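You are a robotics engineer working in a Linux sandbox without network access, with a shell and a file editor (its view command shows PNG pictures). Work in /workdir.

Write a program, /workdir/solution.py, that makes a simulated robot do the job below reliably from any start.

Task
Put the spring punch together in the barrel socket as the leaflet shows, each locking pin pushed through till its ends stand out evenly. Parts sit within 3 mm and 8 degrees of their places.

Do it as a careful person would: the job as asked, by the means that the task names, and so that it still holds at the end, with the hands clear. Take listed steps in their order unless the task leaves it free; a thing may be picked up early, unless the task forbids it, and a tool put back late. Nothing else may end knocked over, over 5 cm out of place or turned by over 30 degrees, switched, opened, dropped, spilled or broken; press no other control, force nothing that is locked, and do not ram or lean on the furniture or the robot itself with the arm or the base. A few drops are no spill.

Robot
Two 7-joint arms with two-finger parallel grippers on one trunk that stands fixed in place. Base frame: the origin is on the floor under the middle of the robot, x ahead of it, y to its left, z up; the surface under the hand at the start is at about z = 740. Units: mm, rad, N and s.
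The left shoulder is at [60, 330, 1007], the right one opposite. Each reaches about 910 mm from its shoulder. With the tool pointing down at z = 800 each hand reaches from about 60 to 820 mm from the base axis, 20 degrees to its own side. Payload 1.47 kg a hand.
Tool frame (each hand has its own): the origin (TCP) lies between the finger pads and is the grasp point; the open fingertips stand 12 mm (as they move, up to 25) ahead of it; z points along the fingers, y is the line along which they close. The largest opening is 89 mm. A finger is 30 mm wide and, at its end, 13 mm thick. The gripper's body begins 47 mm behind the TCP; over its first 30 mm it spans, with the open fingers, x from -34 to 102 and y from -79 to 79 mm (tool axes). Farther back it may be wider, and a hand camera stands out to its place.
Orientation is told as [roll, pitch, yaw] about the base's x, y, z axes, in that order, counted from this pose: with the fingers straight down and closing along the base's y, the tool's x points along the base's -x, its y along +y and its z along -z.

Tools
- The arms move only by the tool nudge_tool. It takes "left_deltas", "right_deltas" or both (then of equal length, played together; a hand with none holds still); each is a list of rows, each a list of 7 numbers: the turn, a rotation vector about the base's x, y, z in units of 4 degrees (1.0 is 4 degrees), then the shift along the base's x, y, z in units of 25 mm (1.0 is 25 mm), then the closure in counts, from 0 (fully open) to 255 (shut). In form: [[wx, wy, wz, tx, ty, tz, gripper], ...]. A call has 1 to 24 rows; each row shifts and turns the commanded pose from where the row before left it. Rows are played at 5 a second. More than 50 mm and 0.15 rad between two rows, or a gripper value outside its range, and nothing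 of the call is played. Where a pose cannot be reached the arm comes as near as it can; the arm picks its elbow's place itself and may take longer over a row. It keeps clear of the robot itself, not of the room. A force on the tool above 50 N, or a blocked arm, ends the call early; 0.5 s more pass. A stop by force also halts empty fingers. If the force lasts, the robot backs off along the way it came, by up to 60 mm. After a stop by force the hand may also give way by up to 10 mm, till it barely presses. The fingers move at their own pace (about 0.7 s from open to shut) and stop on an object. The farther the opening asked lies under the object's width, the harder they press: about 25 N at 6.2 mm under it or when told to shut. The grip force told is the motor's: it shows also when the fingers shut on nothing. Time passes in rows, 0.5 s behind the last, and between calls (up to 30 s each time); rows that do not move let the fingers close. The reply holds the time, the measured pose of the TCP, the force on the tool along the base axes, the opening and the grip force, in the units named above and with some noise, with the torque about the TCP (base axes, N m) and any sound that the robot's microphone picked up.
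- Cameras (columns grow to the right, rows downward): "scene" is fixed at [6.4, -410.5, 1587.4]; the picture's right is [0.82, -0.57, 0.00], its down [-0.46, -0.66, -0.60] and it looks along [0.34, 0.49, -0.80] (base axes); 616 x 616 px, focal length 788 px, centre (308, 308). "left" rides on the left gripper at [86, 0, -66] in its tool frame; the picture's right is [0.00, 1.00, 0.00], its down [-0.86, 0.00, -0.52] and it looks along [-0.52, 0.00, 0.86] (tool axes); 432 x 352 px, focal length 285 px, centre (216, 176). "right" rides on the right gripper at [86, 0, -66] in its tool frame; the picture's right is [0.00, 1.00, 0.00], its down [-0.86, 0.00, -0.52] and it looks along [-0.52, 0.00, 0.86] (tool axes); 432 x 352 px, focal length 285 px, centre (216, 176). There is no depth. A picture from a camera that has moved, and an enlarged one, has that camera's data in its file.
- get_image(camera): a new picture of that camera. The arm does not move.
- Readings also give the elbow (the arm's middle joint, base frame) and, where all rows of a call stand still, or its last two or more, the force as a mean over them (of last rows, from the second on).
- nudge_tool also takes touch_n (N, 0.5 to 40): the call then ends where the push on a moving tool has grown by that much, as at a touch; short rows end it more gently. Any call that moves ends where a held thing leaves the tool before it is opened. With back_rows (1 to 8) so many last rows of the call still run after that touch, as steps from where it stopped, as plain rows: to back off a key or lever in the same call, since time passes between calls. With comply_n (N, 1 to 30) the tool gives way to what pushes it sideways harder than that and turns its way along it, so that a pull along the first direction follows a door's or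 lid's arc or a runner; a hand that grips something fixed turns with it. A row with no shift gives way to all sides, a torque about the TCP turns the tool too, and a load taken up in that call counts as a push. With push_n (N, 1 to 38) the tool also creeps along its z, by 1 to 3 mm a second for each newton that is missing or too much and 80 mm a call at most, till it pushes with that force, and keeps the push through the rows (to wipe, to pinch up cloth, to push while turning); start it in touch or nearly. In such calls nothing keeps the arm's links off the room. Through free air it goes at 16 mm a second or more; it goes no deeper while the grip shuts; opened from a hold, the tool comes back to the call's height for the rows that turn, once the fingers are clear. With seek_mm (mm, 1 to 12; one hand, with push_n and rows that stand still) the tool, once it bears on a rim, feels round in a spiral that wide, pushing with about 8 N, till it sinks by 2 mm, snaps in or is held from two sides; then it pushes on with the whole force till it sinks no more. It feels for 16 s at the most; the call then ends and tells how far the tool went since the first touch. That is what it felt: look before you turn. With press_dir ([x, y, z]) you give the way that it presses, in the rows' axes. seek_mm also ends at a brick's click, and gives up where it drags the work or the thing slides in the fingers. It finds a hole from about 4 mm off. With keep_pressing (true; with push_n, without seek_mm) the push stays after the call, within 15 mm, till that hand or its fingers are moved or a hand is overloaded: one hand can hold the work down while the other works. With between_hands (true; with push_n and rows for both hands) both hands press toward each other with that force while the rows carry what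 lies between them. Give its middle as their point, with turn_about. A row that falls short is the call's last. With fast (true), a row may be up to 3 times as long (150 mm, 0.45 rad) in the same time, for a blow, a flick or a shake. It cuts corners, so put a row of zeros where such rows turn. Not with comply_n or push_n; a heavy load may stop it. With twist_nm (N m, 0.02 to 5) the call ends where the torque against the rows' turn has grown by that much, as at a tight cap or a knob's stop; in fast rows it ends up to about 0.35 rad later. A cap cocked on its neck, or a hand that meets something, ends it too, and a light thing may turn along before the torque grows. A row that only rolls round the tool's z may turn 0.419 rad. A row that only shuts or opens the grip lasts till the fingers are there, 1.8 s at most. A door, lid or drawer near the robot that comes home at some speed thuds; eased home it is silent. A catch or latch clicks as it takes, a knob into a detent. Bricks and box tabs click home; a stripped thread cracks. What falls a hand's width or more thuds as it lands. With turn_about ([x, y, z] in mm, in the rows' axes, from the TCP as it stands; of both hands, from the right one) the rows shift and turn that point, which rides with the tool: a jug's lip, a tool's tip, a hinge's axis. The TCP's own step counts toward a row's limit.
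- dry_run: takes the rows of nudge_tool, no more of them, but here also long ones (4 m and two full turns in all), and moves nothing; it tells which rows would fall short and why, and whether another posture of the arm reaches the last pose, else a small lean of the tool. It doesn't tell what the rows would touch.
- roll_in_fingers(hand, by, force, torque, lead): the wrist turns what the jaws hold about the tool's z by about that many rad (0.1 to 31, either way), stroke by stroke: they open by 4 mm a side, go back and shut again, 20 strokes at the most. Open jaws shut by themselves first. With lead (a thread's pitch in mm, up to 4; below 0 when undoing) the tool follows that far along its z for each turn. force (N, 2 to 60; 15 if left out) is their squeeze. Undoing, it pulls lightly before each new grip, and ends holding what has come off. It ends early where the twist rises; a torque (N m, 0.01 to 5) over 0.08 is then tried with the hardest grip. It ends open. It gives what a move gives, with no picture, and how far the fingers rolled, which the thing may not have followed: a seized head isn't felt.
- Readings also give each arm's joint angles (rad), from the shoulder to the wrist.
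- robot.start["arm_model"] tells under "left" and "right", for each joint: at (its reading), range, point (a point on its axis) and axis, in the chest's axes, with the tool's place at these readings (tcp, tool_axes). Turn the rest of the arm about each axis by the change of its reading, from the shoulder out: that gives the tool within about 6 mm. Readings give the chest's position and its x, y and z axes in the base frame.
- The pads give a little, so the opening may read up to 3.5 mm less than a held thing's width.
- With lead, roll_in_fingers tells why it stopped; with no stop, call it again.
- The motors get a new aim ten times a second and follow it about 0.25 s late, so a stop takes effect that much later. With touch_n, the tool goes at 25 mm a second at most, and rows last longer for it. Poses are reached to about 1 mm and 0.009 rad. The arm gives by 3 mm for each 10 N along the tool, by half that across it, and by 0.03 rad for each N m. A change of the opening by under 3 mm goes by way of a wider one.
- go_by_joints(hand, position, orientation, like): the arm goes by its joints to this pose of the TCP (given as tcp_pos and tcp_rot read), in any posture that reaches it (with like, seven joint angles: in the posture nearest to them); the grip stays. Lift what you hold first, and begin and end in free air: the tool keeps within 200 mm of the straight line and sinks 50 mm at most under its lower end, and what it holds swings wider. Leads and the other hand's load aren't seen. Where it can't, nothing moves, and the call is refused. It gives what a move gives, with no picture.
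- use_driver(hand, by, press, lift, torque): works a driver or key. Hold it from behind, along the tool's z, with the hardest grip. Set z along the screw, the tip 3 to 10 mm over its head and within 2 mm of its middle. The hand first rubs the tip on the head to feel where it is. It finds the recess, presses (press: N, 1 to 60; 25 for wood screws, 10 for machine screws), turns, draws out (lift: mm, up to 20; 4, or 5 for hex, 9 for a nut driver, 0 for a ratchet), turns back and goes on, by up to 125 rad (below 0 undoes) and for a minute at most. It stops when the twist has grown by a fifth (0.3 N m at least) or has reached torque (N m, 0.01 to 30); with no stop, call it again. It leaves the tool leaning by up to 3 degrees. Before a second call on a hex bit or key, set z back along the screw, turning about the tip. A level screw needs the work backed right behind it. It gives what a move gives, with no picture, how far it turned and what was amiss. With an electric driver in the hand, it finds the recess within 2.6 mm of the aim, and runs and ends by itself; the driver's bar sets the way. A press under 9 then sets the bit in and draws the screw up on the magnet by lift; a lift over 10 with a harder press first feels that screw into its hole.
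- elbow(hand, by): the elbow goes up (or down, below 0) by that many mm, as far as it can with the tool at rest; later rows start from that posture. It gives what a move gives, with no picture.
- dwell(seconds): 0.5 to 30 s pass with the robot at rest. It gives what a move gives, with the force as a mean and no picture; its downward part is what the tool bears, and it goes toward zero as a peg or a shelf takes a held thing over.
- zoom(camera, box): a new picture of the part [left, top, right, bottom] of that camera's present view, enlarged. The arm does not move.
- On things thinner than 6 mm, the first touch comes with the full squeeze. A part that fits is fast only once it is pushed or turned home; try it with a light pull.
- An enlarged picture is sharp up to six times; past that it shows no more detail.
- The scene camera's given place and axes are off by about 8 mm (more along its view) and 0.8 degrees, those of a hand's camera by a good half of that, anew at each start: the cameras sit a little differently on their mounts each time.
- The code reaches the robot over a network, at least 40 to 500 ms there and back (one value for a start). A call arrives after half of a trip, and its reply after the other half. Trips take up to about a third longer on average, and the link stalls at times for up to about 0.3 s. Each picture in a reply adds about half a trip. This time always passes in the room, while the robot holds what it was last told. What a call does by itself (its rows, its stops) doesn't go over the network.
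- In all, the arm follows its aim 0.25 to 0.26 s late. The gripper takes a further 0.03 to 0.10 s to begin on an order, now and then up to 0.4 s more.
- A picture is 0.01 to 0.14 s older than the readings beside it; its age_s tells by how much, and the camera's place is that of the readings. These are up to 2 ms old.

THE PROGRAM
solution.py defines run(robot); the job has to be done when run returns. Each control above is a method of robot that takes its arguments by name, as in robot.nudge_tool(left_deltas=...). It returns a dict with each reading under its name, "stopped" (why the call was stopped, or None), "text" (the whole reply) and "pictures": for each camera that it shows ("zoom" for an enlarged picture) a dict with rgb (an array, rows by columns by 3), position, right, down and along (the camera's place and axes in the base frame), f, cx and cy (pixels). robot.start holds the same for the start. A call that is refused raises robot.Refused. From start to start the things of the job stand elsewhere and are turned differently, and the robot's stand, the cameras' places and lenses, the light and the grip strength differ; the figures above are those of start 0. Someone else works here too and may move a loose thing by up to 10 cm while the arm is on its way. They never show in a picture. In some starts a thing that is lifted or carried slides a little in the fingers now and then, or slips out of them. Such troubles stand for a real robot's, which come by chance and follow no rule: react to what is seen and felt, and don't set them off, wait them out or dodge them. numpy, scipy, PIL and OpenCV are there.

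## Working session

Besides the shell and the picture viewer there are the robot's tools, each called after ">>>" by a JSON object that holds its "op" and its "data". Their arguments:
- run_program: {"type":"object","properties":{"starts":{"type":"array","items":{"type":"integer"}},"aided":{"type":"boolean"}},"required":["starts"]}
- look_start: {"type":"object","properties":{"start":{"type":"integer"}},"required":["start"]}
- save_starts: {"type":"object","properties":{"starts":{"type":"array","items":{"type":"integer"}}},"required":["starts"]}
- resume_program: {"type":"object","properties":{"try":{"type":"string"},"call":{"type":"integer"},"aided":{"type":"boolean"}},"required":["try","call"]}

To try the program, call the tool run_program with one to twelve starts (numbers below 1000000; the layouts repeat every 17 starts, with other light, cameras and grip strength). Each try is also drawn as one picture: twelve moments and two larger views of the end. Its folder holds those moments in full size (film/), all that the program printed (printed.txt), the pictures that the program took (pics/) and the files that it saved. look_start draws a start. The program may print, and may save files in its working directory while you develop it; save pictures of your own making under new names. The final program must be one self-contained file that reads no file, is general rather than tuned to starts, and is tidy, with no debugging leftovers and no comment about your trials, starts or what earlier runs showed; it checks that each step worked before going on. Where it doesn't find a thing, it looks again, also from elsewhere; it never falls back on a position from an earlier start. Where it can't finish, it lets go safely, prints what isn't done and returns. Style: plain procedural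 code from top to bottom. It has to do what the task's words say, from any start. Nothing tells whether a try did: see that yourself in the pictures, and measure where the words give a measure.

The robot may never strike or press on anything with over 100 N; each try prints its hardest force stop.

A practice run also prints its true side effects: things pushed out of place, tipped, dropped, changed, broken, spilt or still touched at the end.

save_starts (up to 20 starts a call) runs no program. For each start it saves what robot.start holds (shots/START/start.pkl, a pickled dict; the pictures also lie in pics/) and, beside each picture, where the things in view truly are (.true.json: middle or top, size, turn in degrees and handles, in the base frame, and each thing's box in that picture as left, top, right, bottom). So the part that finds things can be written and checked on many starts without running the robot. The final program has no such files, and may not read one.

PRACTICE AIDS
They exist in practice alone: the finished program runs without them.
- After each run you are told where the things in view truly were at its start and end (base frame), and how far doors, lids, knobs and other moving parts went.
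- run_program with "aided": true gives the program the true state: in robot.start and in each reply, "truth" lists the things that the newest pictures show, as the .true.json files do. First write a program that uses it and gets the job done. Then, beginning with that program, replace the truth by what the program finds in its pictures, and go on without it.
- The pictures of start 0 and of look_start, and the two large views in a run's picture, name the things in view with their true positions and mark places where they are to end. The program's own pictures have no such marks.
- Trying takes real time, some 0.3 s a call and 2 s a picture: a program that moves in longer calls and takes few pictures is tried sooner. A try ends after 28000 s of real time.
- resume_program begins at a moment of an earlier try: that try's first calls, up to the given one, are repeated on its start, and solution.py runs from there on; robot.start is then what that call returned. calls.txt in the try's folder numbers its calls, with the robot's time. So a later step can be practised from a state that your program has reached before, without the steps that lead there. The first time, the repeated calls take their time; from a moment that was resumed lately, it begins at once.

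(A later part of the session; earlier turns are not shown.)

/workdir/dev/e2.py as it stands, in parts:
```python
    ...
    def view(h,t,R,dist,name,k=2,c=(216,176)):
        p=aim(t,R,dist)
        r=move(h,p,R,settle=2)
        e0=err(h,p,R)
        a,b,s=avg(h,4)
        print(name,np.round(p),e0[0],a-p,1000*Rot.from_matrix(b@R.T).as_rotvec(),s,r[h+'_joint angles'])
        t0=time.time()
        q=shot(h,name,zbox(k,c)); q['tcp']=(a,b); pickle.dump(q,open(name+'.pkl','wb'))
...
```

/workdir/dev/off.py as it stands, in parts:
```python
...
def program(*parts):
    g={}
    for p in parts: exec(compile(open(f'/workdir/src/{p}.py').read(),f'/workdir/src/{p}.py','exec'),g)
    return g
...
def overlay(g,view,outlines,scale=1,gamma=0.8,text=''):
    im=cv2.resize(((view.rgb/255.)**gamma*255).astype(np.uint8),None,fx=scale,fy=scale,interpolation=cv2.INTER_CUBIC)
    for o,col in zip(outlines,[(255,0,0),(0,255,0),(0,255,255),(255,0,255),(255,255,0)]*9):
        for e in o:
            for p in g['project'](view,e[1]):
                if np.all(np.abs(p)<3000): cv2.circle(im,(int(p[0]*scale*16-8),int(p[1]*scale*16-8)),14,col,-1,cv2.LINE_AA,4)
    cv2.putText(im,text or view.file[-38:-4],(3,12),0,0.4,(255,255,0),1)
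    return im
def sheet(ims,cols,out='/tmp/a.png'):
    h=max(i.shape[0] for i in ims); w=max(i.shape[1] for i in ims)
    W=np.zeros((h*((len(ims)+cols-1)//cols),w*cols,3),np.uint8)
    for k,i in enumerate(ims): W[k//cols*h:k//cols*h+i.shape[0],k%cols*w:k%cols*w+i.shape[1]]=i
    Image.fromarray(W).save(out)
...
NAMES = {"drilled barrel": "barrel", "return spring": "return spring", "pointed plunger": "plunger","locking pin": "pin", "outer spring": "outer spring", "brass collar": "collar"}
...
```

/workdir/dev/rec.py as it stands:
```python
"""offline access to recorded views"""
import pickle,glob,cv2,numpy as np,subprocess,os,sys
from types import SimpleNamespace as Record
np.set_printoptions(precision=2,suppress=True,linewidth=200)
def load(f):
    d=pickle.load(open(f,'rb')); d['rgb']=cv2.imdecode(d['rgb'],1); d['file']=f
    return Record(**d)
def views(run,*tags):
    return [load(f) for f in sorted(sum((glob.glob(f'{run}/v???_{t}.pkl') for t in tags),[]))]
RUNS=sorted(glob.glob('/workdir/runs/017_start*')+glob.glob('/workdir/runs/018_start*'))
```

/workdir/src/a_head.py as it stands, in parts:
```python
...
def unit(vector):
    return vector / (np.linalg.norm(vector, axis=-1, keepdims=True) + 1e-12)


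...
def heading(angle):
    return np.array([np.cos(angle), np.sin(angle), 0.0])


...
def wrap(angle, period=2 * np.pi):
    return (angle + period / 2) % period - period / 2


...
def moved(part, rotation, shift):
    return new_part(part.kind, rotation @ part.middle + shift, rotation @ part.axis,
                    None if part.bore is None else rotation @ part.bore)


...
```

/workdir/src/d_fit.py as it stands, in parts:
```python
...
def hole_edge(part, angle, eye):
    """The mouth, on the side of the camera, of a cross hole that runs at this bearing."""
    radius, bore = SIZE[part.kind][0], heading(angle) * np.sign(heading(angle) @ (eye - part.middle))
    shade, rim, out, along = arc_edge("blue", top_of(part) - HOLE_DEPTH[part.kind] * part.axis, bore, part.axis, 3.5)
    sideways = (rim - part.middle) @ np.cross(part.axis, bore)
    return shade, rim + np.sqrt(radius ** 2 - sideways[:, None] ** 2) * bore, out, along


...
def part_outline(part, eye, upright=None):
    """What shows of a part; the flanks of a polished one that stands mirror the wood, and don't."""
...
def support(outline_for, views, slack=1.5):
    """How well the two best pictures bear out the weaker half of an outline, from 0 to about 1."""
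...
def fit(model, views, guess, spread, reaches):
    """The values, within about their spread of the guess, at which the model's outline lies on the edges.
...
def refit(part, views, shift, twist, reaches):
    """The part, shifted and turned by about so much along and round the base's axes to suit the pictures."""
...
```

View /tmp/a.png

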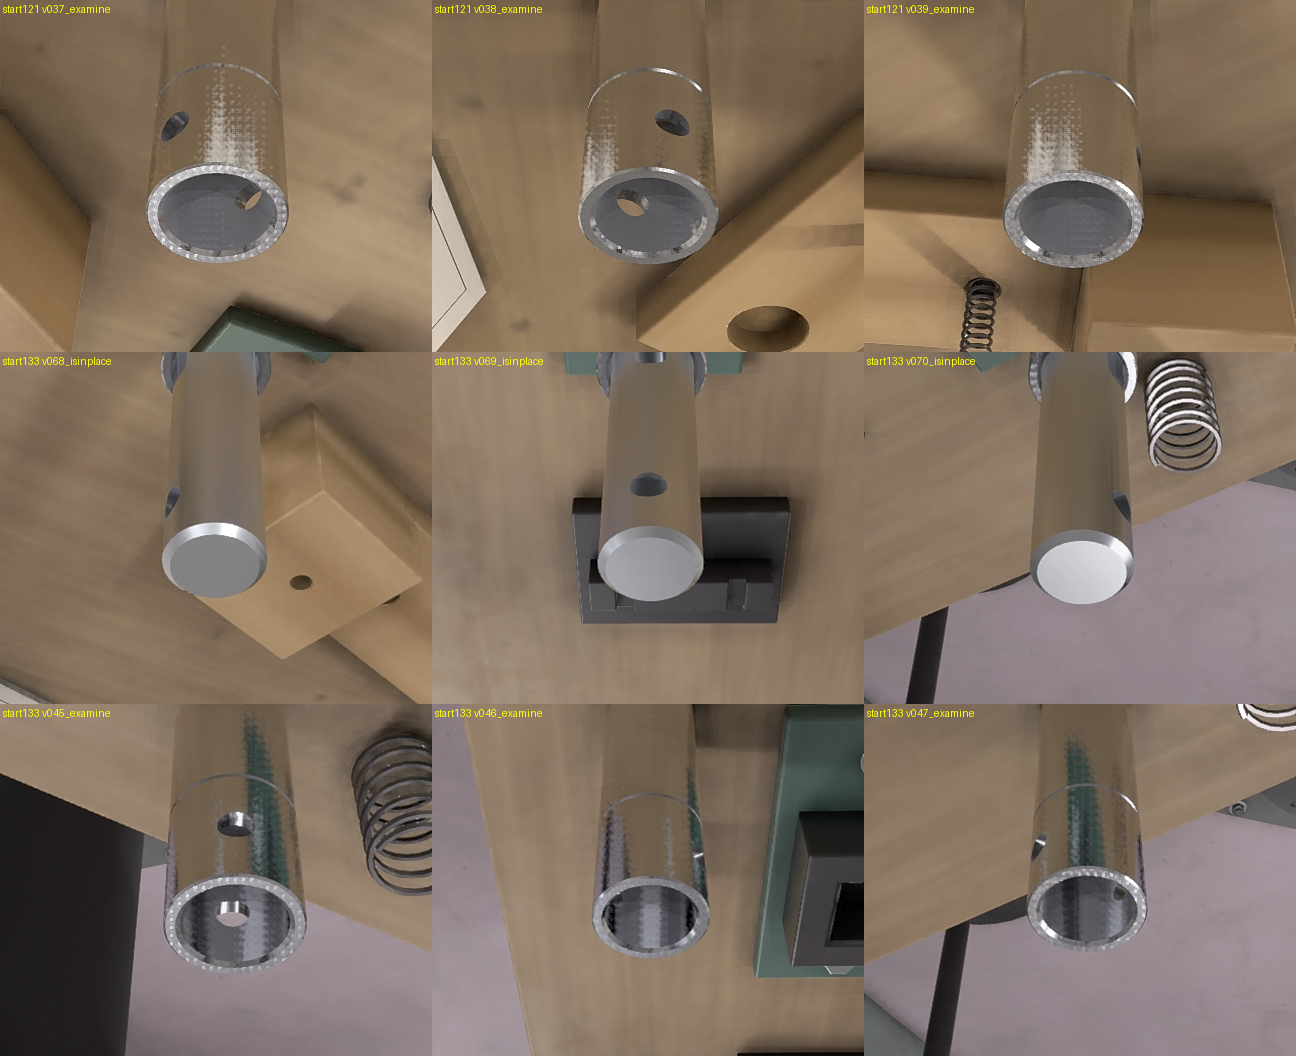

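```bash
cd /workdir && cat > dev/bore.py <<'E'
from off import *
g=program('a_head','b_motion','c_cam','d_fit','d_stock')
def cases(runs):
    out=[]
    for run in runs:
        V=views(run,'examine','isinplace')
        i=0
        while i<len(V):
            j=i
            while j+1<len(V) and j-i<2 and V[j+1].tag==V[i].tag and np.allclose(V[j+1].target,V[i].target) and int(V[j+1].file.split('/v')[-1][:3])==int(V[j].file.split('/v')[-1][:3])+1: j+=1
            grp=V[i:j+1]; i=j+1
            t=[t for t in grp[-1].truth if NAMES.get(t['name']) in ('barrel','plunger') and t['tilt']<5 and np.linalg.norm(np.array(t['centre'])+[0,0,g['SIZE'][NAMES[t['name']]][1]/2-12]-grp[0].target)<7]
            if t: out.append((grp,t[0]))
    return out
def prep(grp,t):
    for v in grp: g['develop'](v)
    p=g['new_part'](NAMES[t['name']],np.array(t['centre'],float))
    return g['refit'](p,grp,(1.5,1.5,0),(0,0,0),(4,2,1.2))
if __name__=='__main__':
    C=cases(sorted(glob.glob('runs/02?_start*')))
    ims=[]
    for grp,t in C:
        p=prep(grp,t); b=g['find_bore'](p,grp)
        e=np.nan if b is None else np.degrees(g['wrap'](g['azimuth'](b)-np.radians(t['yaw']),np.pi))
        print(grp[0].file,p.kind,len(grp),'%.1f'%e)
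        if not abs(e)<3:
            for v in grp:
                ims.append(overlay(g,v,[g['part_outline'](p,v.place),[g['hole_edge'](p,np.radians(t['yaw']),v.place)]]))
                ims.append(np.dstack([np.clip(128+v.shades['blue']*100,0,255)]*3).astype(np.uint8))
    sheet(ims[:12],4)
E
./py dev/bore.py
```

```text
runs/020_start119/v029_examine.pkl barrel 3 0.0
runs/020_start119/v036_isinplace.pkl barrel 3 -1.1
runs/020_start119/v045_examine.pkl plunger 3 1.8
runs/020_start119/v052_isinplace.pkl plunger 3 2.1
runs/020_start121/v037_examine.pkl barrel 3 0.2
runs/020_start121/v059_examine.pkl barrel 3 1.5
runs/020_start121/v066_isinplace.pkl barrel 3 0.2
runs/020_start121/v075_examine.pkl plunger 3 -1.5
runs/020_start121/v082_isinplace.pkl plunger 3 -1.8
runs/020_start125/v031_examine.pkl barrel 3 -0.5
runs/020_start125/v039_examine.pkl barrel 3 -0.6
runs/020_start125/v046_isinplace.pkl barrel 3 1.2
runs/020_start125/v055_examine.pkl plunger 3 1.5
runs/020_start125/v062_isinplace.pkl plunger 3 1.3
runs/020_start133/v045_examine.pkl barrel 3 -3.1
runs/020_start133/v052_isinplace.pkl barrel 3 -1.3
runs/020_start133/v061_examine.pkl plunger 3 -2.8
runs/020_start133/v068_isinplace.pkl plunger 3 nan
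runs/020_start133/v071_isinplace.pkl plunger 3 -5.1
runs/020_start133/v074_isinplace.pkl plunger 3 -2.6
```

View /tmp/a.png

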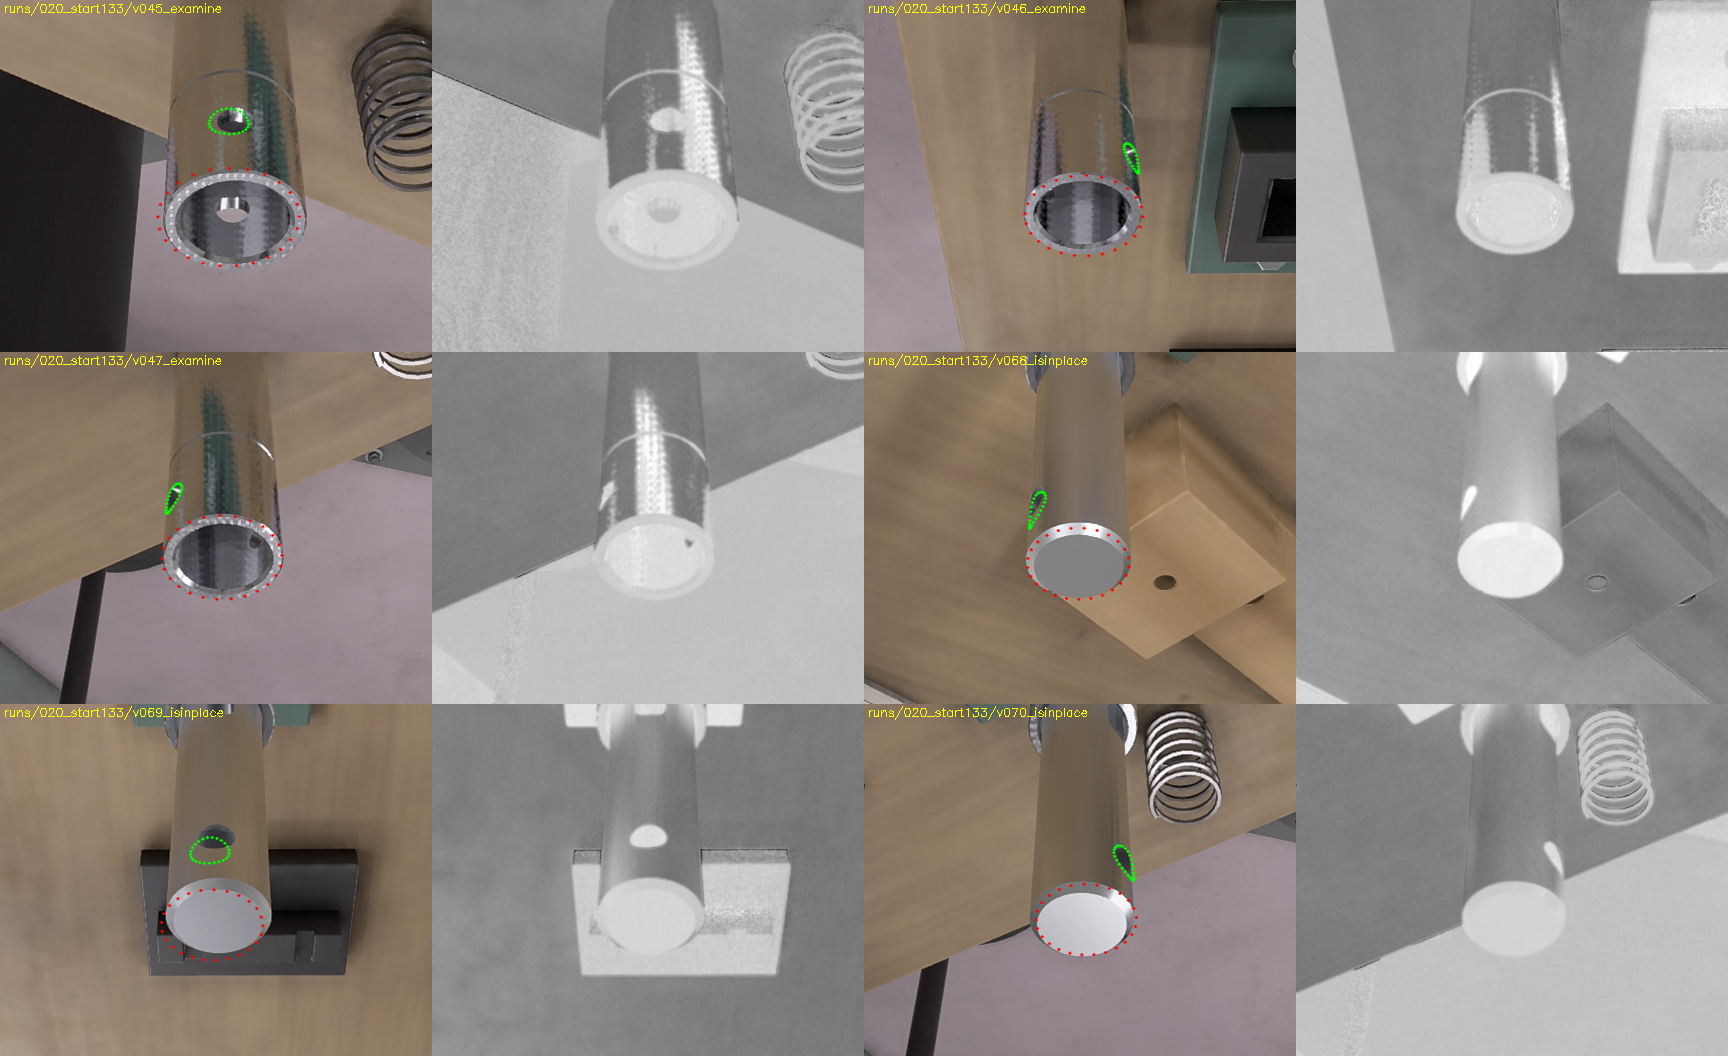

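```bash
cd /workdir && for k in 119 121 125 133; do echo == $k; grep -E "calibrate|in place.*pin|SETBACK|==" runs/020_start$k/log.txt | cut -c1-230 | head -40; done
```

```text
== 119
[0 t0 v0] == clear_hands  cpu 0
[5 t11 v0] == outer  cpu 0
[45 t63 v12]   calibrate 6 0.45 [315.3 -16.6 740. ] 89.92 [ 1.4 -1.9  3.4 -4.  -6.4 -2.3] [0. 0. 0. 0. 0. 0.]
[45 t63 v12]   calibrate 6 0.47 [315.3 -16.6 740. ] 89.92 [ 1.4 -1.9  3.4 -4.  -6.4 -2.3] [-6.3 -3.1  1.6  2.6 -6.6 -7.9]
[69 t120 v20]   calibrate 8 0.72 [316.9 -10.  740. ] 89.92 [0. 0. 0. 0. 0. 0.] [-1.4  2.9 -2.1  4.1 -7.1  2.4]
[96 t167 v28]   calibrate 8 0.75 [317.1 -10.4 740. ] 89.87 [-5.   3.5  3.1  3.3 -6.7  0.7] [-1.4  2.9 -2.1  4.1 -7.1  2.4]
[96 t167 v28]   calibrate 16 0.76 [317.1 -10.2 740. ] 89.76 [-4.7  3.4  3.3  2.2 -9.1  1.7] [-1.2  3.2 -1.9  3.8 -8.8  5.8]
[96 t167 v28] == make_room  cpu 41
[96 t167 v28] == do_step barrel  cpu 41
[164 t288 v39] == do_step return spring  cpu 42
[218 t372 v44] == do_step plunger  cpu 43
[289 t476 v54] == do_step pin  cpu 44
[296 t491 v56]   in place False pin at [317.6 -10.3 822. ] err [ 79.6 106.7  79. ] tilt 90/0 yaw err -68.2 0.81 [0.0] off axis [0. 0. 0.]
[381 t629 v65]   in place True pin at [317.6 -11.7 822. ] err [0.6 0.3 0. ] tilt 90/56 yaw err 0.8 0.71 [0.58] off axis [-0.  -1.4  0. ]
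[383 t636 v65] SETBACK stopped in row 14 (left hand): the held thing left the tool; the commanded pose is now the measured one | play < travel < go_before < even_out < do_step
[386 t645 v65] == do_step pin again cpu 48
[394 t660 v67]   in place False pin at [317.6 -10.3 822. ] err [13.6 97.7 62. ] tilt 90/82 yaw err 6.8 0.71 [0.0] off axis [0. 0. 0.]
[497 t859 v97] SETBACK the pin is not where it seemed to be | examine < take < fit_pin < do_step
[500 t866 v97] == do_step pin again cpu 96
[508 t880 v99]   in place False pin at [317.6 -10.3 822. ] err [13.6 97.7 62. ] tilt 90/82 yaw err 6.8 0.09 [0.0] off axis [0. 0. 0.]
[668 t1167 v129]   in place False pin at [317.6 -10.3 822. ] err [-3.4 -9.3 57. ] tilt 90/74 yaw err 73.8 0.64 [0.0] off axis [0. 0. 0.]
[668 t1167 v129] SETBACK the pin is not in its place | confirm < do_step
[671 t1176 v129] == do_step pin again cpu 144
[679 t1191 v131]   in place False pin at [317.6 -10.3 822. ] err [-3.4 -9.3 57. ] tilt 90/74 yaw err 73.8 0.64 [0.0] off axis [0. 0. 0.]
[763 t1334 v155] SETBACK the pin is not to be seen | take < fit_pin < do_step
[766 t1370 v155] == do_step pin again cpu 207
[774 t1385 v157]   in place False pin at [317.6 -10.3 822. ] err [-3.4 -9.3 57. ] tilt 90/74 yaw err 73.8 0.01 [0.0] off axis [0. 0. 0.]
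[858 t1526 v181] SETBACK the pin is not to be seen | take < fit_pin < do_step
[861 t1563 v181] == do_step pin again cpu 268
[869 t1578 v183]   in place False pin at [317.6 -10.3 822. ] err [-3.4 -9.3 57. ] tilt 90/74 yaw err 73.8 0.05 [0.0] off axis [0. 0. 0.]
[953 t1724 v207] SETBACK the pin is not to be seen | take < fit_pin < do_step
[956 t1759 v207] == do_step pin again cpu 330
[964 t1776 v209]   in place False pin at [317.6 -10.3 822. ] err [-3.4 -9.3 57. ] tilt 90/74 yaw err 73.8 0.05 [0.0] off axis [0. 0. 0.]
[1048 t1922 v233] SETBACK the pin is not to be seen | take < fit_pin < do_step
[1051 t1958 v233] == do_step pin again cpu 390
[1059 t1973 v235]   in place False pin at [317.6 -10.3 822. ] err [-3.4 -9.3 57. ] tilt 90/74 yaw err 73.8 0.06 [0.0] off axis [0. 0. 0.]
[1152 t2162 v262] SETBACK the pin is not where it seemed to be | examine < take < fit_pin < do_step
[1152 t2162 v262] == clear_hands  cpu 449
== 121
[0 t0 v0] == clear_hands  cpu 0
[5 t9 v0] == outer  cpu 0
[45 t52 v12]   calibrate 6 0.32 [ 311.7 -113.4  740. ] 89.90 [ 6.7  1.3 -2.9 -2.4  5.   0.1] [0. 0. 0. 0. 0. 0.]
[45 t52 v12]   calibrate 6 0.46 [ 311.7 -113.4  740. ] 89.90 [ 6.7  1.3 -2.9 -2.4  5.   0.1] [ 1.5 -0.3 -0.7 -3.3 -1.7  0.1]
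[69 t101 v20]   calibrate 8 0.78 [ 316.8 -110.   740. ] 90.15 [0. 0. 0. 0. 0. 0.] [ 6.   2.9 -3.7 -6.5 -6.3 -1.6]
[96 t140 v28]   calibrate 8 0.76 [ 316.8 -110.2  740. ] 89.81 [ 5.6  0.6 -4.4  2.3  0.9  1. ] [ 6.   2.9 -3.7 -6.5 -6.3 -1.6]
[96 t140 v28]   calibrate 16 0.79 [ 316.8 -110.1  740. ] 89.89 [ 5.7  0.6 -4.3  2.8  0.3  0. ] [ 6.3  2.9 -3.6 -8.9 -7.4  1.6]
[96 t140 v28] == make_room  cpu 41
[96 t140 v28] == do_step barrel  cpu 41
[387 t505 v43] SETBACK the barrel does not go in | fit_upright < do_step
[398 t525 v43] == do_step barrel again cpu 46
[523 t695 v69] == do_step return spring  cpu 67
[568 t756 v74] == do_step plunger  cpu 69
[641 t845 v84] == do_step pin  cpu 69
[648 t855 v86]   in place False pin at [ 317.1 -109.9  822. ] err [  55.1 -147.9   79. ] tilt 90/0 yaw err -85.1 0.8 [0.0] off axis [0. 0. 0.]
[722 t958 v95]   in place True pin at [ 317.2 -109.5  822. ] err [ 0.2 -0.5  0. ] tilt 90/56 yaw err -0.1 0.39 [0.57] off axis [0.  0.4 0. ]
[722 t958 v95] == do_step outer spring  cpu 72
[790 t1050 v105] == do_step collar  cpu 73
[858 t1137 v115] == do_step pin  cpu 74
[865 t1148 v117]   in place False pin at [ 316.5 -109.5  886. ] err [-0.5 -0.5 64. ] tilt 90/56 yaw err -0.1 0.57 [0.0] off axis [0. 0. 0.]
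[924 t1227 v120]   in place True pin at [ 316.5 -109.5  886. ] err [-0.5 -0.5  1. ] tilt 90/11 yaw err -0.1 0.57 [0.54] off axis [0. 0. 0.]
[924 t1227 v120] == check_lower_pin  cpu 76
[932 t1242 v122]   in place True pin at [ 317.2 -109.5  822. ] err [ 0.2 -0.5  0. ] tilt 90/56 yaw err -0.1 0.57 [0.54] off axis [0.  0.4 0. ]
[932 t1242 v122] == clear_hands  cpu 76
== 125
[0 t0 v0] == clear_hands  cpu 0
[5 t9 v0] == outer  cpu 0
[45 t53 v12]   calibrate 6 0.51 [312.8 -13.2 740. ] 89.93 [-0.  -3.3  6.8 -3.4 -4.6  8.2] [0. 0. 0. 0. 0. 0.]
[45 t53 v12]   calibrate 6 0.43 [312.8 -13.2 740. ] 89.93 [-0.  -3.3  6.8 -3.4 -4.6  8.2] [ -1.9  -2.4   3.5  -1.1  -1.4 -13.3]
[66 t98 v19]   calibrate 7 0.72 [317.3 -10.  740. ] 90.25 [0. 0. 0. 0. 0. 0.] [-0.   1.3  1.7 -6.  -2.4 -9.2]
[93 t136 v27]   calibrate 8 0.72 [317.3 -10.4 740. ] 90.04 [-5.  -5.7  4.7 -2.4  0.7  0.5] [-0.   1.3  1.7 -6.  -2.4 -9.2]
[93 t136 v27]   calibrate 15 0.74 [317.3 -10.2 740. ] 90.17 [-5.1 -6.1  4.9 -3.6 -0.4 -1.4] [-0.2  1.2  1.7 -6.5 -2.2 -8.9]
[93 t136 v27] == make_room  cpu 41
[179 t274 v38] == do_step barrel  cpu 45
[247 t367 v49] == do_step return spring  cpu 47
[296 t430 v54] == do_step plunger  cpu 48
[359 t504 v64] == do_step pin  cpu 49
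[366 t517 v66]   in place False pin at [317.7 -10.2 822. ] err [-78.3  67.8  79. ] tilt 90/0 yaw err 46.2 0.59 [0.0] off axis [0. 0. 0.]
[437 t616 v75]   in place True pin at [317.7 -10.  822. ] err [0.7 0.  0. ] tilt 90/101 yaw err 0.2 0.56 [0.59] off axis [-0.   0.2  0. ]
[437 t616 v75] == do_step outer spring  cpu 52
[508 t718 v85] == do_step collar  cpu 54
[572 t801 v95] == do_step pin  cpu 55
[579 t815 v97]   in place False pin at [317.6 -10.3 886. ] err [ 0.6 -0.3 64. ] tilt 90/101 yaw err 0.2 0.49 [0.0] off axis [0. 0. 0.]
[642 t894 v100]   in place True pin at [317.6  -9.6 886. ] err [ 0.6 -0.6  1. ] tilt 90/11 yaw err -0.8 0.49 [0.55] off axis [-0.   0.6  0. ]
[642 t894 v100] == check_lower_pin  cpu 57
[650 t909 v102]   in place True pin at [317.7 -10.  822. ] err [0.7 0.  0. ] tilt 90/101 yaw err 0.2 0.49 [0.53] off axis [-0.   0.2  0. ]
[650 t909 v102] == clear_hands  cpu 57
== 133
[0 t0 v0] == clear_hands  cpu 0
[5 t9 v0] == outer  cpu 0
[87 t99 v24]   calibrate 6 0.46 [565.1  31.4 740. ] 90.40 [ 4.6  5.8 -1.6  1.1 12.6  5.1] [0. 0. 0. 0. 0. 0.]
[87 t99 v24]   calibrate 6 0.48 [565.1  31.4 740. ] 90.40 [ 4.6  5.8 -1.6  1.1 12.6  5.1] [-2.6  2.9  2.9  7.1 -0.5  7. ]
[111 t151 v32]   calibrate 8 0.77 [566.9  40.1 740. ] 89.71 [0. 0. 0. 0. 0. 0.] [ 3.1 -3.   2.8  7.3  4.1  8.6]
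[135 t187 v39]   calibrate 7 0.75 [567.1  39.9 740. ] 89.70 [ 3.9  1.2 -2.8  7.6 -1.3  9.1] [ 3.1 -3.   2.8  7.3  4.1  8.6]
[135 t187 v39]   calibrate 15 0.79 [567.1  40.  740. ] 89.33 [ 3.9  1.6 -2.7  6.2 -1.7 15.2] [ 3.6 -2.7  3.1  5.1  1.6 14.9]
[135 t187 v39] == make_room  cpu 44
[172 t263 v44] == do_step barrel  cpu 49
[246 t361 v55] == do_step return spring  cpu 50
[303 t435 v60] == do_step plunger  cpu 52
[423 t603 v76] == do_step pin  cpu 54
[430 t617 v78]   in place False pin at [567.5  39.6 822. ] err [  18.5 -125.4   79. ] tilt 90/0 yaw err 48.3 0.39 [0.0] off axis [0. 0. 0.]
[551 t774 v87]   in place True pin at [567.5  39.1 822. ] err [0.5 0.1 0. ] tilt 90/56 yaw err -0.7 0.62 [0.51] off axis [-0.  -0.5  0. ]
[551 t774 v87] == do_step outer spring  cpu 57
[614 t861 v97] == do_step collar  cpu 59
[640 t912 v103] SETBACK no clear way for the right hand | travel < pick_up < take < fit_upright < do_step
[643 t916 v103] == do_step collar again cpu 60
[750 t1055 v125] == do_step pin  cpu 70
[757 t1065 v127]   in place False pin at [567.5  38.8 886. ] err [ 0.5 -1.2 64. ] tilt 90/56 yaw err -0.7 0.62 [0.0] off axis [0. 0. 0.]
[828 t1162 v133]   in place True pin at [567.5  39.7 886. ] err [-0.5  0.7  1. ] tilt 90/11 yaw err 0.3 0.63 [0.49] off axis [0.  0.9 0. ]
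[828 t1162 v133] == check_lower_pin  cpu 72
[836 t1177 v135]   in place True pin at [567.5  38.1 822. ] err [ 0.5 -0.9  0. ] tilt 90/56 yaw err -0.7 0.63 [0.46] off axis [-0.  -1.5  0. ]
[838 t1183 v135] SETBACK stopped in row 16 (right hand): the held thing left the tool; the commanded pose is now the measured one | play < travel < go_before < even_out < check_lower_pin
[841 t1190 v135] == check_lower_pin again cpu 73
[849 t1205 v137]   in place False pin at [567.5  38.1 822. ] err [44.5 87.1 63. ] tilt 90/110 yaw err 11.3 0.63 [0.0] off axis [-0.  -1.5  0. ]
[849 t1205 v137] SETBACK the pin is not in its place | confirm < check_lower_pin
[852 t1212 v137] == check_lower_pin again cpu 73
[860 t1226 v139]   in place False pin at [567.5  38.1 822. ] err [44.5 87.1 63. ] tilt 90/110 yaw err 11.3 0.63 [0.0] off axis [-0.  -1.5  0. ]
[860 t1226 v139] SETBACK the pin is not in its place | confirm < check_lower_pin
[863 t1236 v139] == check_lower_pin again cpu 74
[871 t1248 v141]   in place False pin at [567.5  38.1 822. ] err [44.5 87.1 63. ] tilt 90/110 yaw err 11.3 0.63 [0.0] off axis [-0.  -1.5  0. ]
[871 t1248 v141] SETBACK the pin is not in its place | confirm < check_lower_pin
[874 t1257 v141] == check_lower_pin again cpu 74
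[882 t1271 v143]   in place False pin at [567.5  38.1 822. ] err [44.5 87.1 63. ] tilt 90/110 yaw err 11.3 0.63 [0.0] off axis [-0.  -1.5  0. ]
[882 t1271 v143] SETBACK the pin is not in its place | confirm < check_lower_pin
[885 t1279 v143] == check_lower_pin again cpu 75
[893 t1292 v145]   in place False pin at [567.5  38.1 822. ] err [44.5 87.1 63. ] tilt 90/110 yaw err 11.3 0.63 [0.0] off axis [-0.  -1.5  0. ]
[893 t1292 v145] SETBACK the pin is not in its place | confirm < check_lower_pin
[896 t1300 v145] == check_lower_pin again cpu 75
```

```bash
cd /workdir && cat > /tmp/b1.py <<'E'
from bore import *
C=cases(sorted(glob.glob('runs/02?_start*')))
for grp,t in C:
    p=prep(grp,t); s=''
    for v in grp:
        q=g['refit'](p,[v],(2,2,0),(0,0,0),(5,3,1.5))
        d=q.middle-np.array(t['centre'])
        yaw=np.degrees(g['yaw_and_tilt'](v.tool)[0])
        s+=' | %s y%4.0f d%3.0f %s tool %s %.2f'%(v.hand[0],yaw,np.linalg.norm(v.place-v.target),d[:2].round(1),(d@v.tool)[:2].round(1),g['seen'](q,[v]))
    print(grp[0].file[9:-4],p.kind[:3],s)
E
./py /tmp/b1.py
```

```text
start119/v029_examine bar  | l y-150 d163 [-0.3 -0.3] tool [-0.4  0.1] 0.92 | l y  90 d160 [-0.3 -0.5] tool [0.5 0.3] 0.92 | l y 150 d162 [-0.7 -0.2] tool [-0.5  0.5] 0.92
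start119/v036_isinplace bar  | l y  30 d161 [ 1.1 -0.3] tool [-0.8 -0.8] 0.92 | l y  90 d160 [0.2 0.1] tool [-0.1 -0.2] 0.92 | l y 150 d161 [ 1.  -0.1] tool [ 0.9 -0.5] 0.91
start119/v045_examine plu  | l y  30 d161 [-0.2 -0.8] tool [ 0.6 -0.6] 0.81 | l y  90 d159 [ 0.9 -0.1] tool [ 0.1 -0.9] 0.84 | l y 150 d157 [ 0.5 -0.3] tool [ 0.6 -0. ] 0.78
start119/v052_isinplace plu  | l y  29 d159 [-1.1 -0.9] tool [ 1.4 -0.2] 0.83 | l y  90 d161 [ 0.4 -1. ] tool [ 1.  -0.4] 0.75 | l y 149 d160 [ 0.3 -1.1] tool [0.8 0.8] 0.79
start121/v037_examine bar  | r y-151 d171 [0.3 0. ] tool [0.3 0.1] 0.76 | r y  90 d173 [ 0.1 -0.8] tool [ 0.8 -0.1] 0.77 | r y 150 d173 [-0.4  1.2] tool [-0.9 -0.8] 0.71
start121/v059_examine bar  | r y-150 d174 [-0.   0.4] tool [ 0.1 -0.3] 0.74 | r y  90 d172 [0.9 1.2] tool [-1.1 -0.9] 0.78 | r y 150 d173 [-0.5  0.6] tool [-0.7 -0.2] 0.71
start121/v066_isinplace bar  | l y  30 d171 [-0.1 -0.5] tool [ 0.3 -0.3] 0.85 | l y  90 d171 [0.2 0.7] tool [-0.7 -0.2] 0.92 | l y 150 d172 [-0.   0.7] tool [-0.4 -0.6] 0.88
start121/v075_examine plu  | l y  30 d173 [ 0.6 -0. ] tool [-0.5 -0.3] 0.76 | l y  90 d171 [ 0.4 -0.1] tool [ 0.1 -0.4] 0.58 | l y 150 d171 [ 0.8 -0.1] tool [ 0.7 -0.3] 0.77
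start121/v082_isinplace plu  | r y-150 d171 [0.4 0.2] tool [ 0.4 -0. ] 0.68 | r y -90 d172 [-0.7  0.9] tool [ 0.9 -0.7] 0.76 | r y -30 d172 [-1.1  0.4] tool [ 1.2 -0.2] 0.86
start125/v031_examine bar  | l y-150 d160 [-0.6 -0.5] tool [-0.7  0.1] 0.84 | l y -90 d160 [ 0.2 -1.5] tool [-1.4  0.2] 0.75 | l y 150 d157 [-0.8  0.5] tool [-0.9 -0. ] 0.88
start125/v039_examine bar  | r y  30 d198 [1.3 0.6] tool [-1.4 -0.1] 0.90 | l y -90 d163 [-0.2  0.1] tool [ 0.1 -0.2] 0.58 | l y -30 d158 [ 0.9 -0.8] tool [-1.1 -0.3] 0.90
start125/v046_isinplace bar  | l y  30 d158 [ 1.5 -0.3] tool [-1.2 -1. ] 0.92 | l y  90 d158 [0.9 0.7] tool [-0.7 -0.9] 0.79 | l y 150 d158 [-0.5  0.1] tool [-0.5  0.1] 0.89
start125/v055_examine plu  | l y  30 d158 [-0.6 -0.5] tool [ 0.8 -0.1] 0.74 | l y  90 d159 [-0.5 -0.1] tool [0.1 0.5] 0.75 | l y 150 d158 [0.  0.2] tool [-0.1 -0.2] 0.71
start125/v062_isinplace plu  | l y  30 d158 [-0.5 -0.4] tool [ 0.6 -0.1] 0.19 | l y  90 d159 [-0.3 -0.4] tool [0.4 0.3] 0.69 | l y 150 d160 [-0.4  0.1] tool [-0.4  0.1] 0.51
start133/v045_examine bar  | l y-151 d169 [ 0.1 -0.9] tool [-0.4  0.9] 0.22 | l y -91 d169 [-0.3  1. ] tool [ 1.  -0.3] 0.79 | l y 150 d168 [ 0.1 -0.2] tool [0.2 0.2] 0.14
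start133/v052_isinplace bar  | l y  29 d169 [ 0.7 -0.3] tool [-0.5 -0.6] 0.71 | l y -91 d170 [ 1.2 -0.2] tool [-0.2  1.2] 0.94 | l y 149 d169 [ 0.1 -1. ] tool [0.6 0.8] 0.90
start133/v061_examine plu  | l y  29 d170 [-0.4 -0.6] tool [ 0.6 -0.4] 0.62 | l y -91 d169 [ 1.  -0.2] tool [-0.2  1. ] 0.86 | l y -31 d169 [0.3 0.1] tool [-0.2  0.2] 0.82
start133/v068_isinplace plu  | l y  29 d170 [-0.8 -1.8] tool [ 1.6 -1.2] 0.59 | l y -91 d169 [0.7 1. ] tool [1.  0.7] 0.69 | l y 150 d171 [ 0.6 -1.2] tool [1.1 0.7] 0.17
start133/v071_isinplace plu  | l y  29 d170 [-0.9 -0.5] tool [ 1.1 -0. ] 0.58 | l y -91 d168 [-0.2 -0.1] tool [-0.1 -0.2] 0.74 | l y 150 d171 [ 0.2 -1.8] tool [1.  1.5] 0.16
start133/v074_isinplace plu  | l y-151 d170 [ 0.7 -0.5] tool [0.4 0.8] 0.22 | l y -91 d170 [0.2 0.3] tool [0.3 0.2] 0.67 | l y 150 d169 [ 0.1 -0.8] tool [0.5 0.7] 0.17
```

```bash
cd /workdir && cat > /tmp/b2.py <<'E'
from bore import *
C=cases(sorted(glob.glob('runs/02?_start*')))
globals().update({k:v for k,v in g.items() if not k.startswith('__')})
rng=np.random.default_rng(1)
def fb(part,views,slack=0.8):
    tops=[refit(part,[v],(1.5,1.5,0),(0,0,0),(4,2,1.2)) for v in views]
    ang=np.radians(np.arange(0,180,3))
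    F=np.array([[abs(unit((v.place-part.middle)*[1,1,0])@heading(a)) for a in ang] for v in views])
    S=np.array([[support(lambda view:[hole_edge(p,a,view.place)],[v],slack) for a in ang] for p,v in zip(tops,views)])
    W=np.clip(F-0.55,0,1)
    T=(S*W).sum(0)/(W.sum(0)+0.02)
    i=T.argmax(); far=np.abs(wrap(ang-ang[i],np.pi))>0.35
    k=F[:,i].argmax()
    def model(values, view):
        shifted = moved(tops[k], np.eye(3), [*values[:2], 0])
        return part_outline(shifted, view.place) + [hole_edge(shifted, values[2], view.place)]
    a=fit(model,[views[k]],np.array([0,0,ang[i]]),(1,1,0.1),(2,1.2))[2]
    return a,T[i],T[far].max()
for grp,t in C:
    p=prep(grp,t); s=''
    for k in range(3):
        q=moved(p,np.eye(3),rng.normal(size=3)*[0.7,0.7,0.4])
        a,b,c=fb(q,grp); s+=' | %5.1f %.2f %.2f'%(np.degrees(wrap(a-np.radians(t['yaw']),np.pi)),b,c)
    print(grp[0].file[9:-4],p.kind[:3],s)
E
./py /tmp/b2.py
```

```text
start119/v029_examine bar  |  -0.0 0.56 0.02 |  -0.0 0.55 0.02 |  -0.0 0.56 0.02
start119/v036_isinplace bar  |  -0.4 0.57 0.03 |  -0.4 0.57 0.03 |  -0.4 0.56 0.03
start119/v045_examine plu  |   0.3 0.37 0.05 |   0.1 0.37 0.04 |   0.3 0.38 0.04
start119/v052_isinplace plu  |   0.4 0.54 0.03 |   0.1 0.54 0.03 |   0.2 0.54 0.03
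start121/v037_examine bar  |   0.0 0.65 0.12 |   0.1 0.64 0.12 |   0.0 0.65 0.12
start121/v059_examine bar  |   0.7 0.59 0.10 |   0.6 0.59 0.11 |   0.8 0.58 0.10
start121/v066_isinplace bar  |   0.2 0.68 0.04 |   0.1 0.66 0.05 |   0.1 0.60 0.05
start121/v075_examine plu  |  -0.2 0.53 0.04 |  -1.7 0.52 0.04 |  -1.6 0.51 0.04
start121/v082_isinplace plu  |  -1.7 0.65 0.02 |  -1.8 0.62 0.02 |  -1.7 0.63 0.02
start125/v031_examine bar  |  -0.5 0.47 0.09 |  -0.5 0.51 0.09 |  -0.5 0.52 0.09
start125/v039_examine bar  |   0.4 0.45 0.02 |   0.3 0.47 0.02 |   0.3 0.47 0.02
start125/v046_isinplace bar  |   1.2 0.62 0.03 |   1.2 0.62 0.03 |   1.3 0.61 0.03
start125/v055_examine plu  |   1.5 0.50 0.02 |   1.4 0.49 0.03 |   1.6 0.48 0.02
start125/v062_isinplace plu  |   1.1 0.58 0.02 |  -0.1 0.58 0.02 |   1.2 0.53 0.02
start133/v045_examine bar  |  -1.5 0.28 0.11 |  -1.5 0.28 0.11 |  -1.5 0.28 0.11
start133/v052_isinplace bar  |  -0.8 0.62 0.03 |  -0.8 0.60 0.03 |  -0.8 0.64 0.03
start133/v061_examine plu  |  -2.3 0.59 0.03 |  -2.3 0.60 0.03 |  -2.3 0.59 0.03
start133/v068_isinplace plu  |  -1.4 0.54 0.03 |  -2.1 0.47 0.03 |  -1.7 0.54 0.03
start133/v071_isinplace plu  |  -2.6 0.52 0.02 |  -2.6 0.52 0.02 |  -2.7 0.51 0.02
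start133/v074_isinplace plu  |  -2.6 0.48 0.04 |  -3.8 0.53 0.04 |  -3.5 0.51 0.04
```

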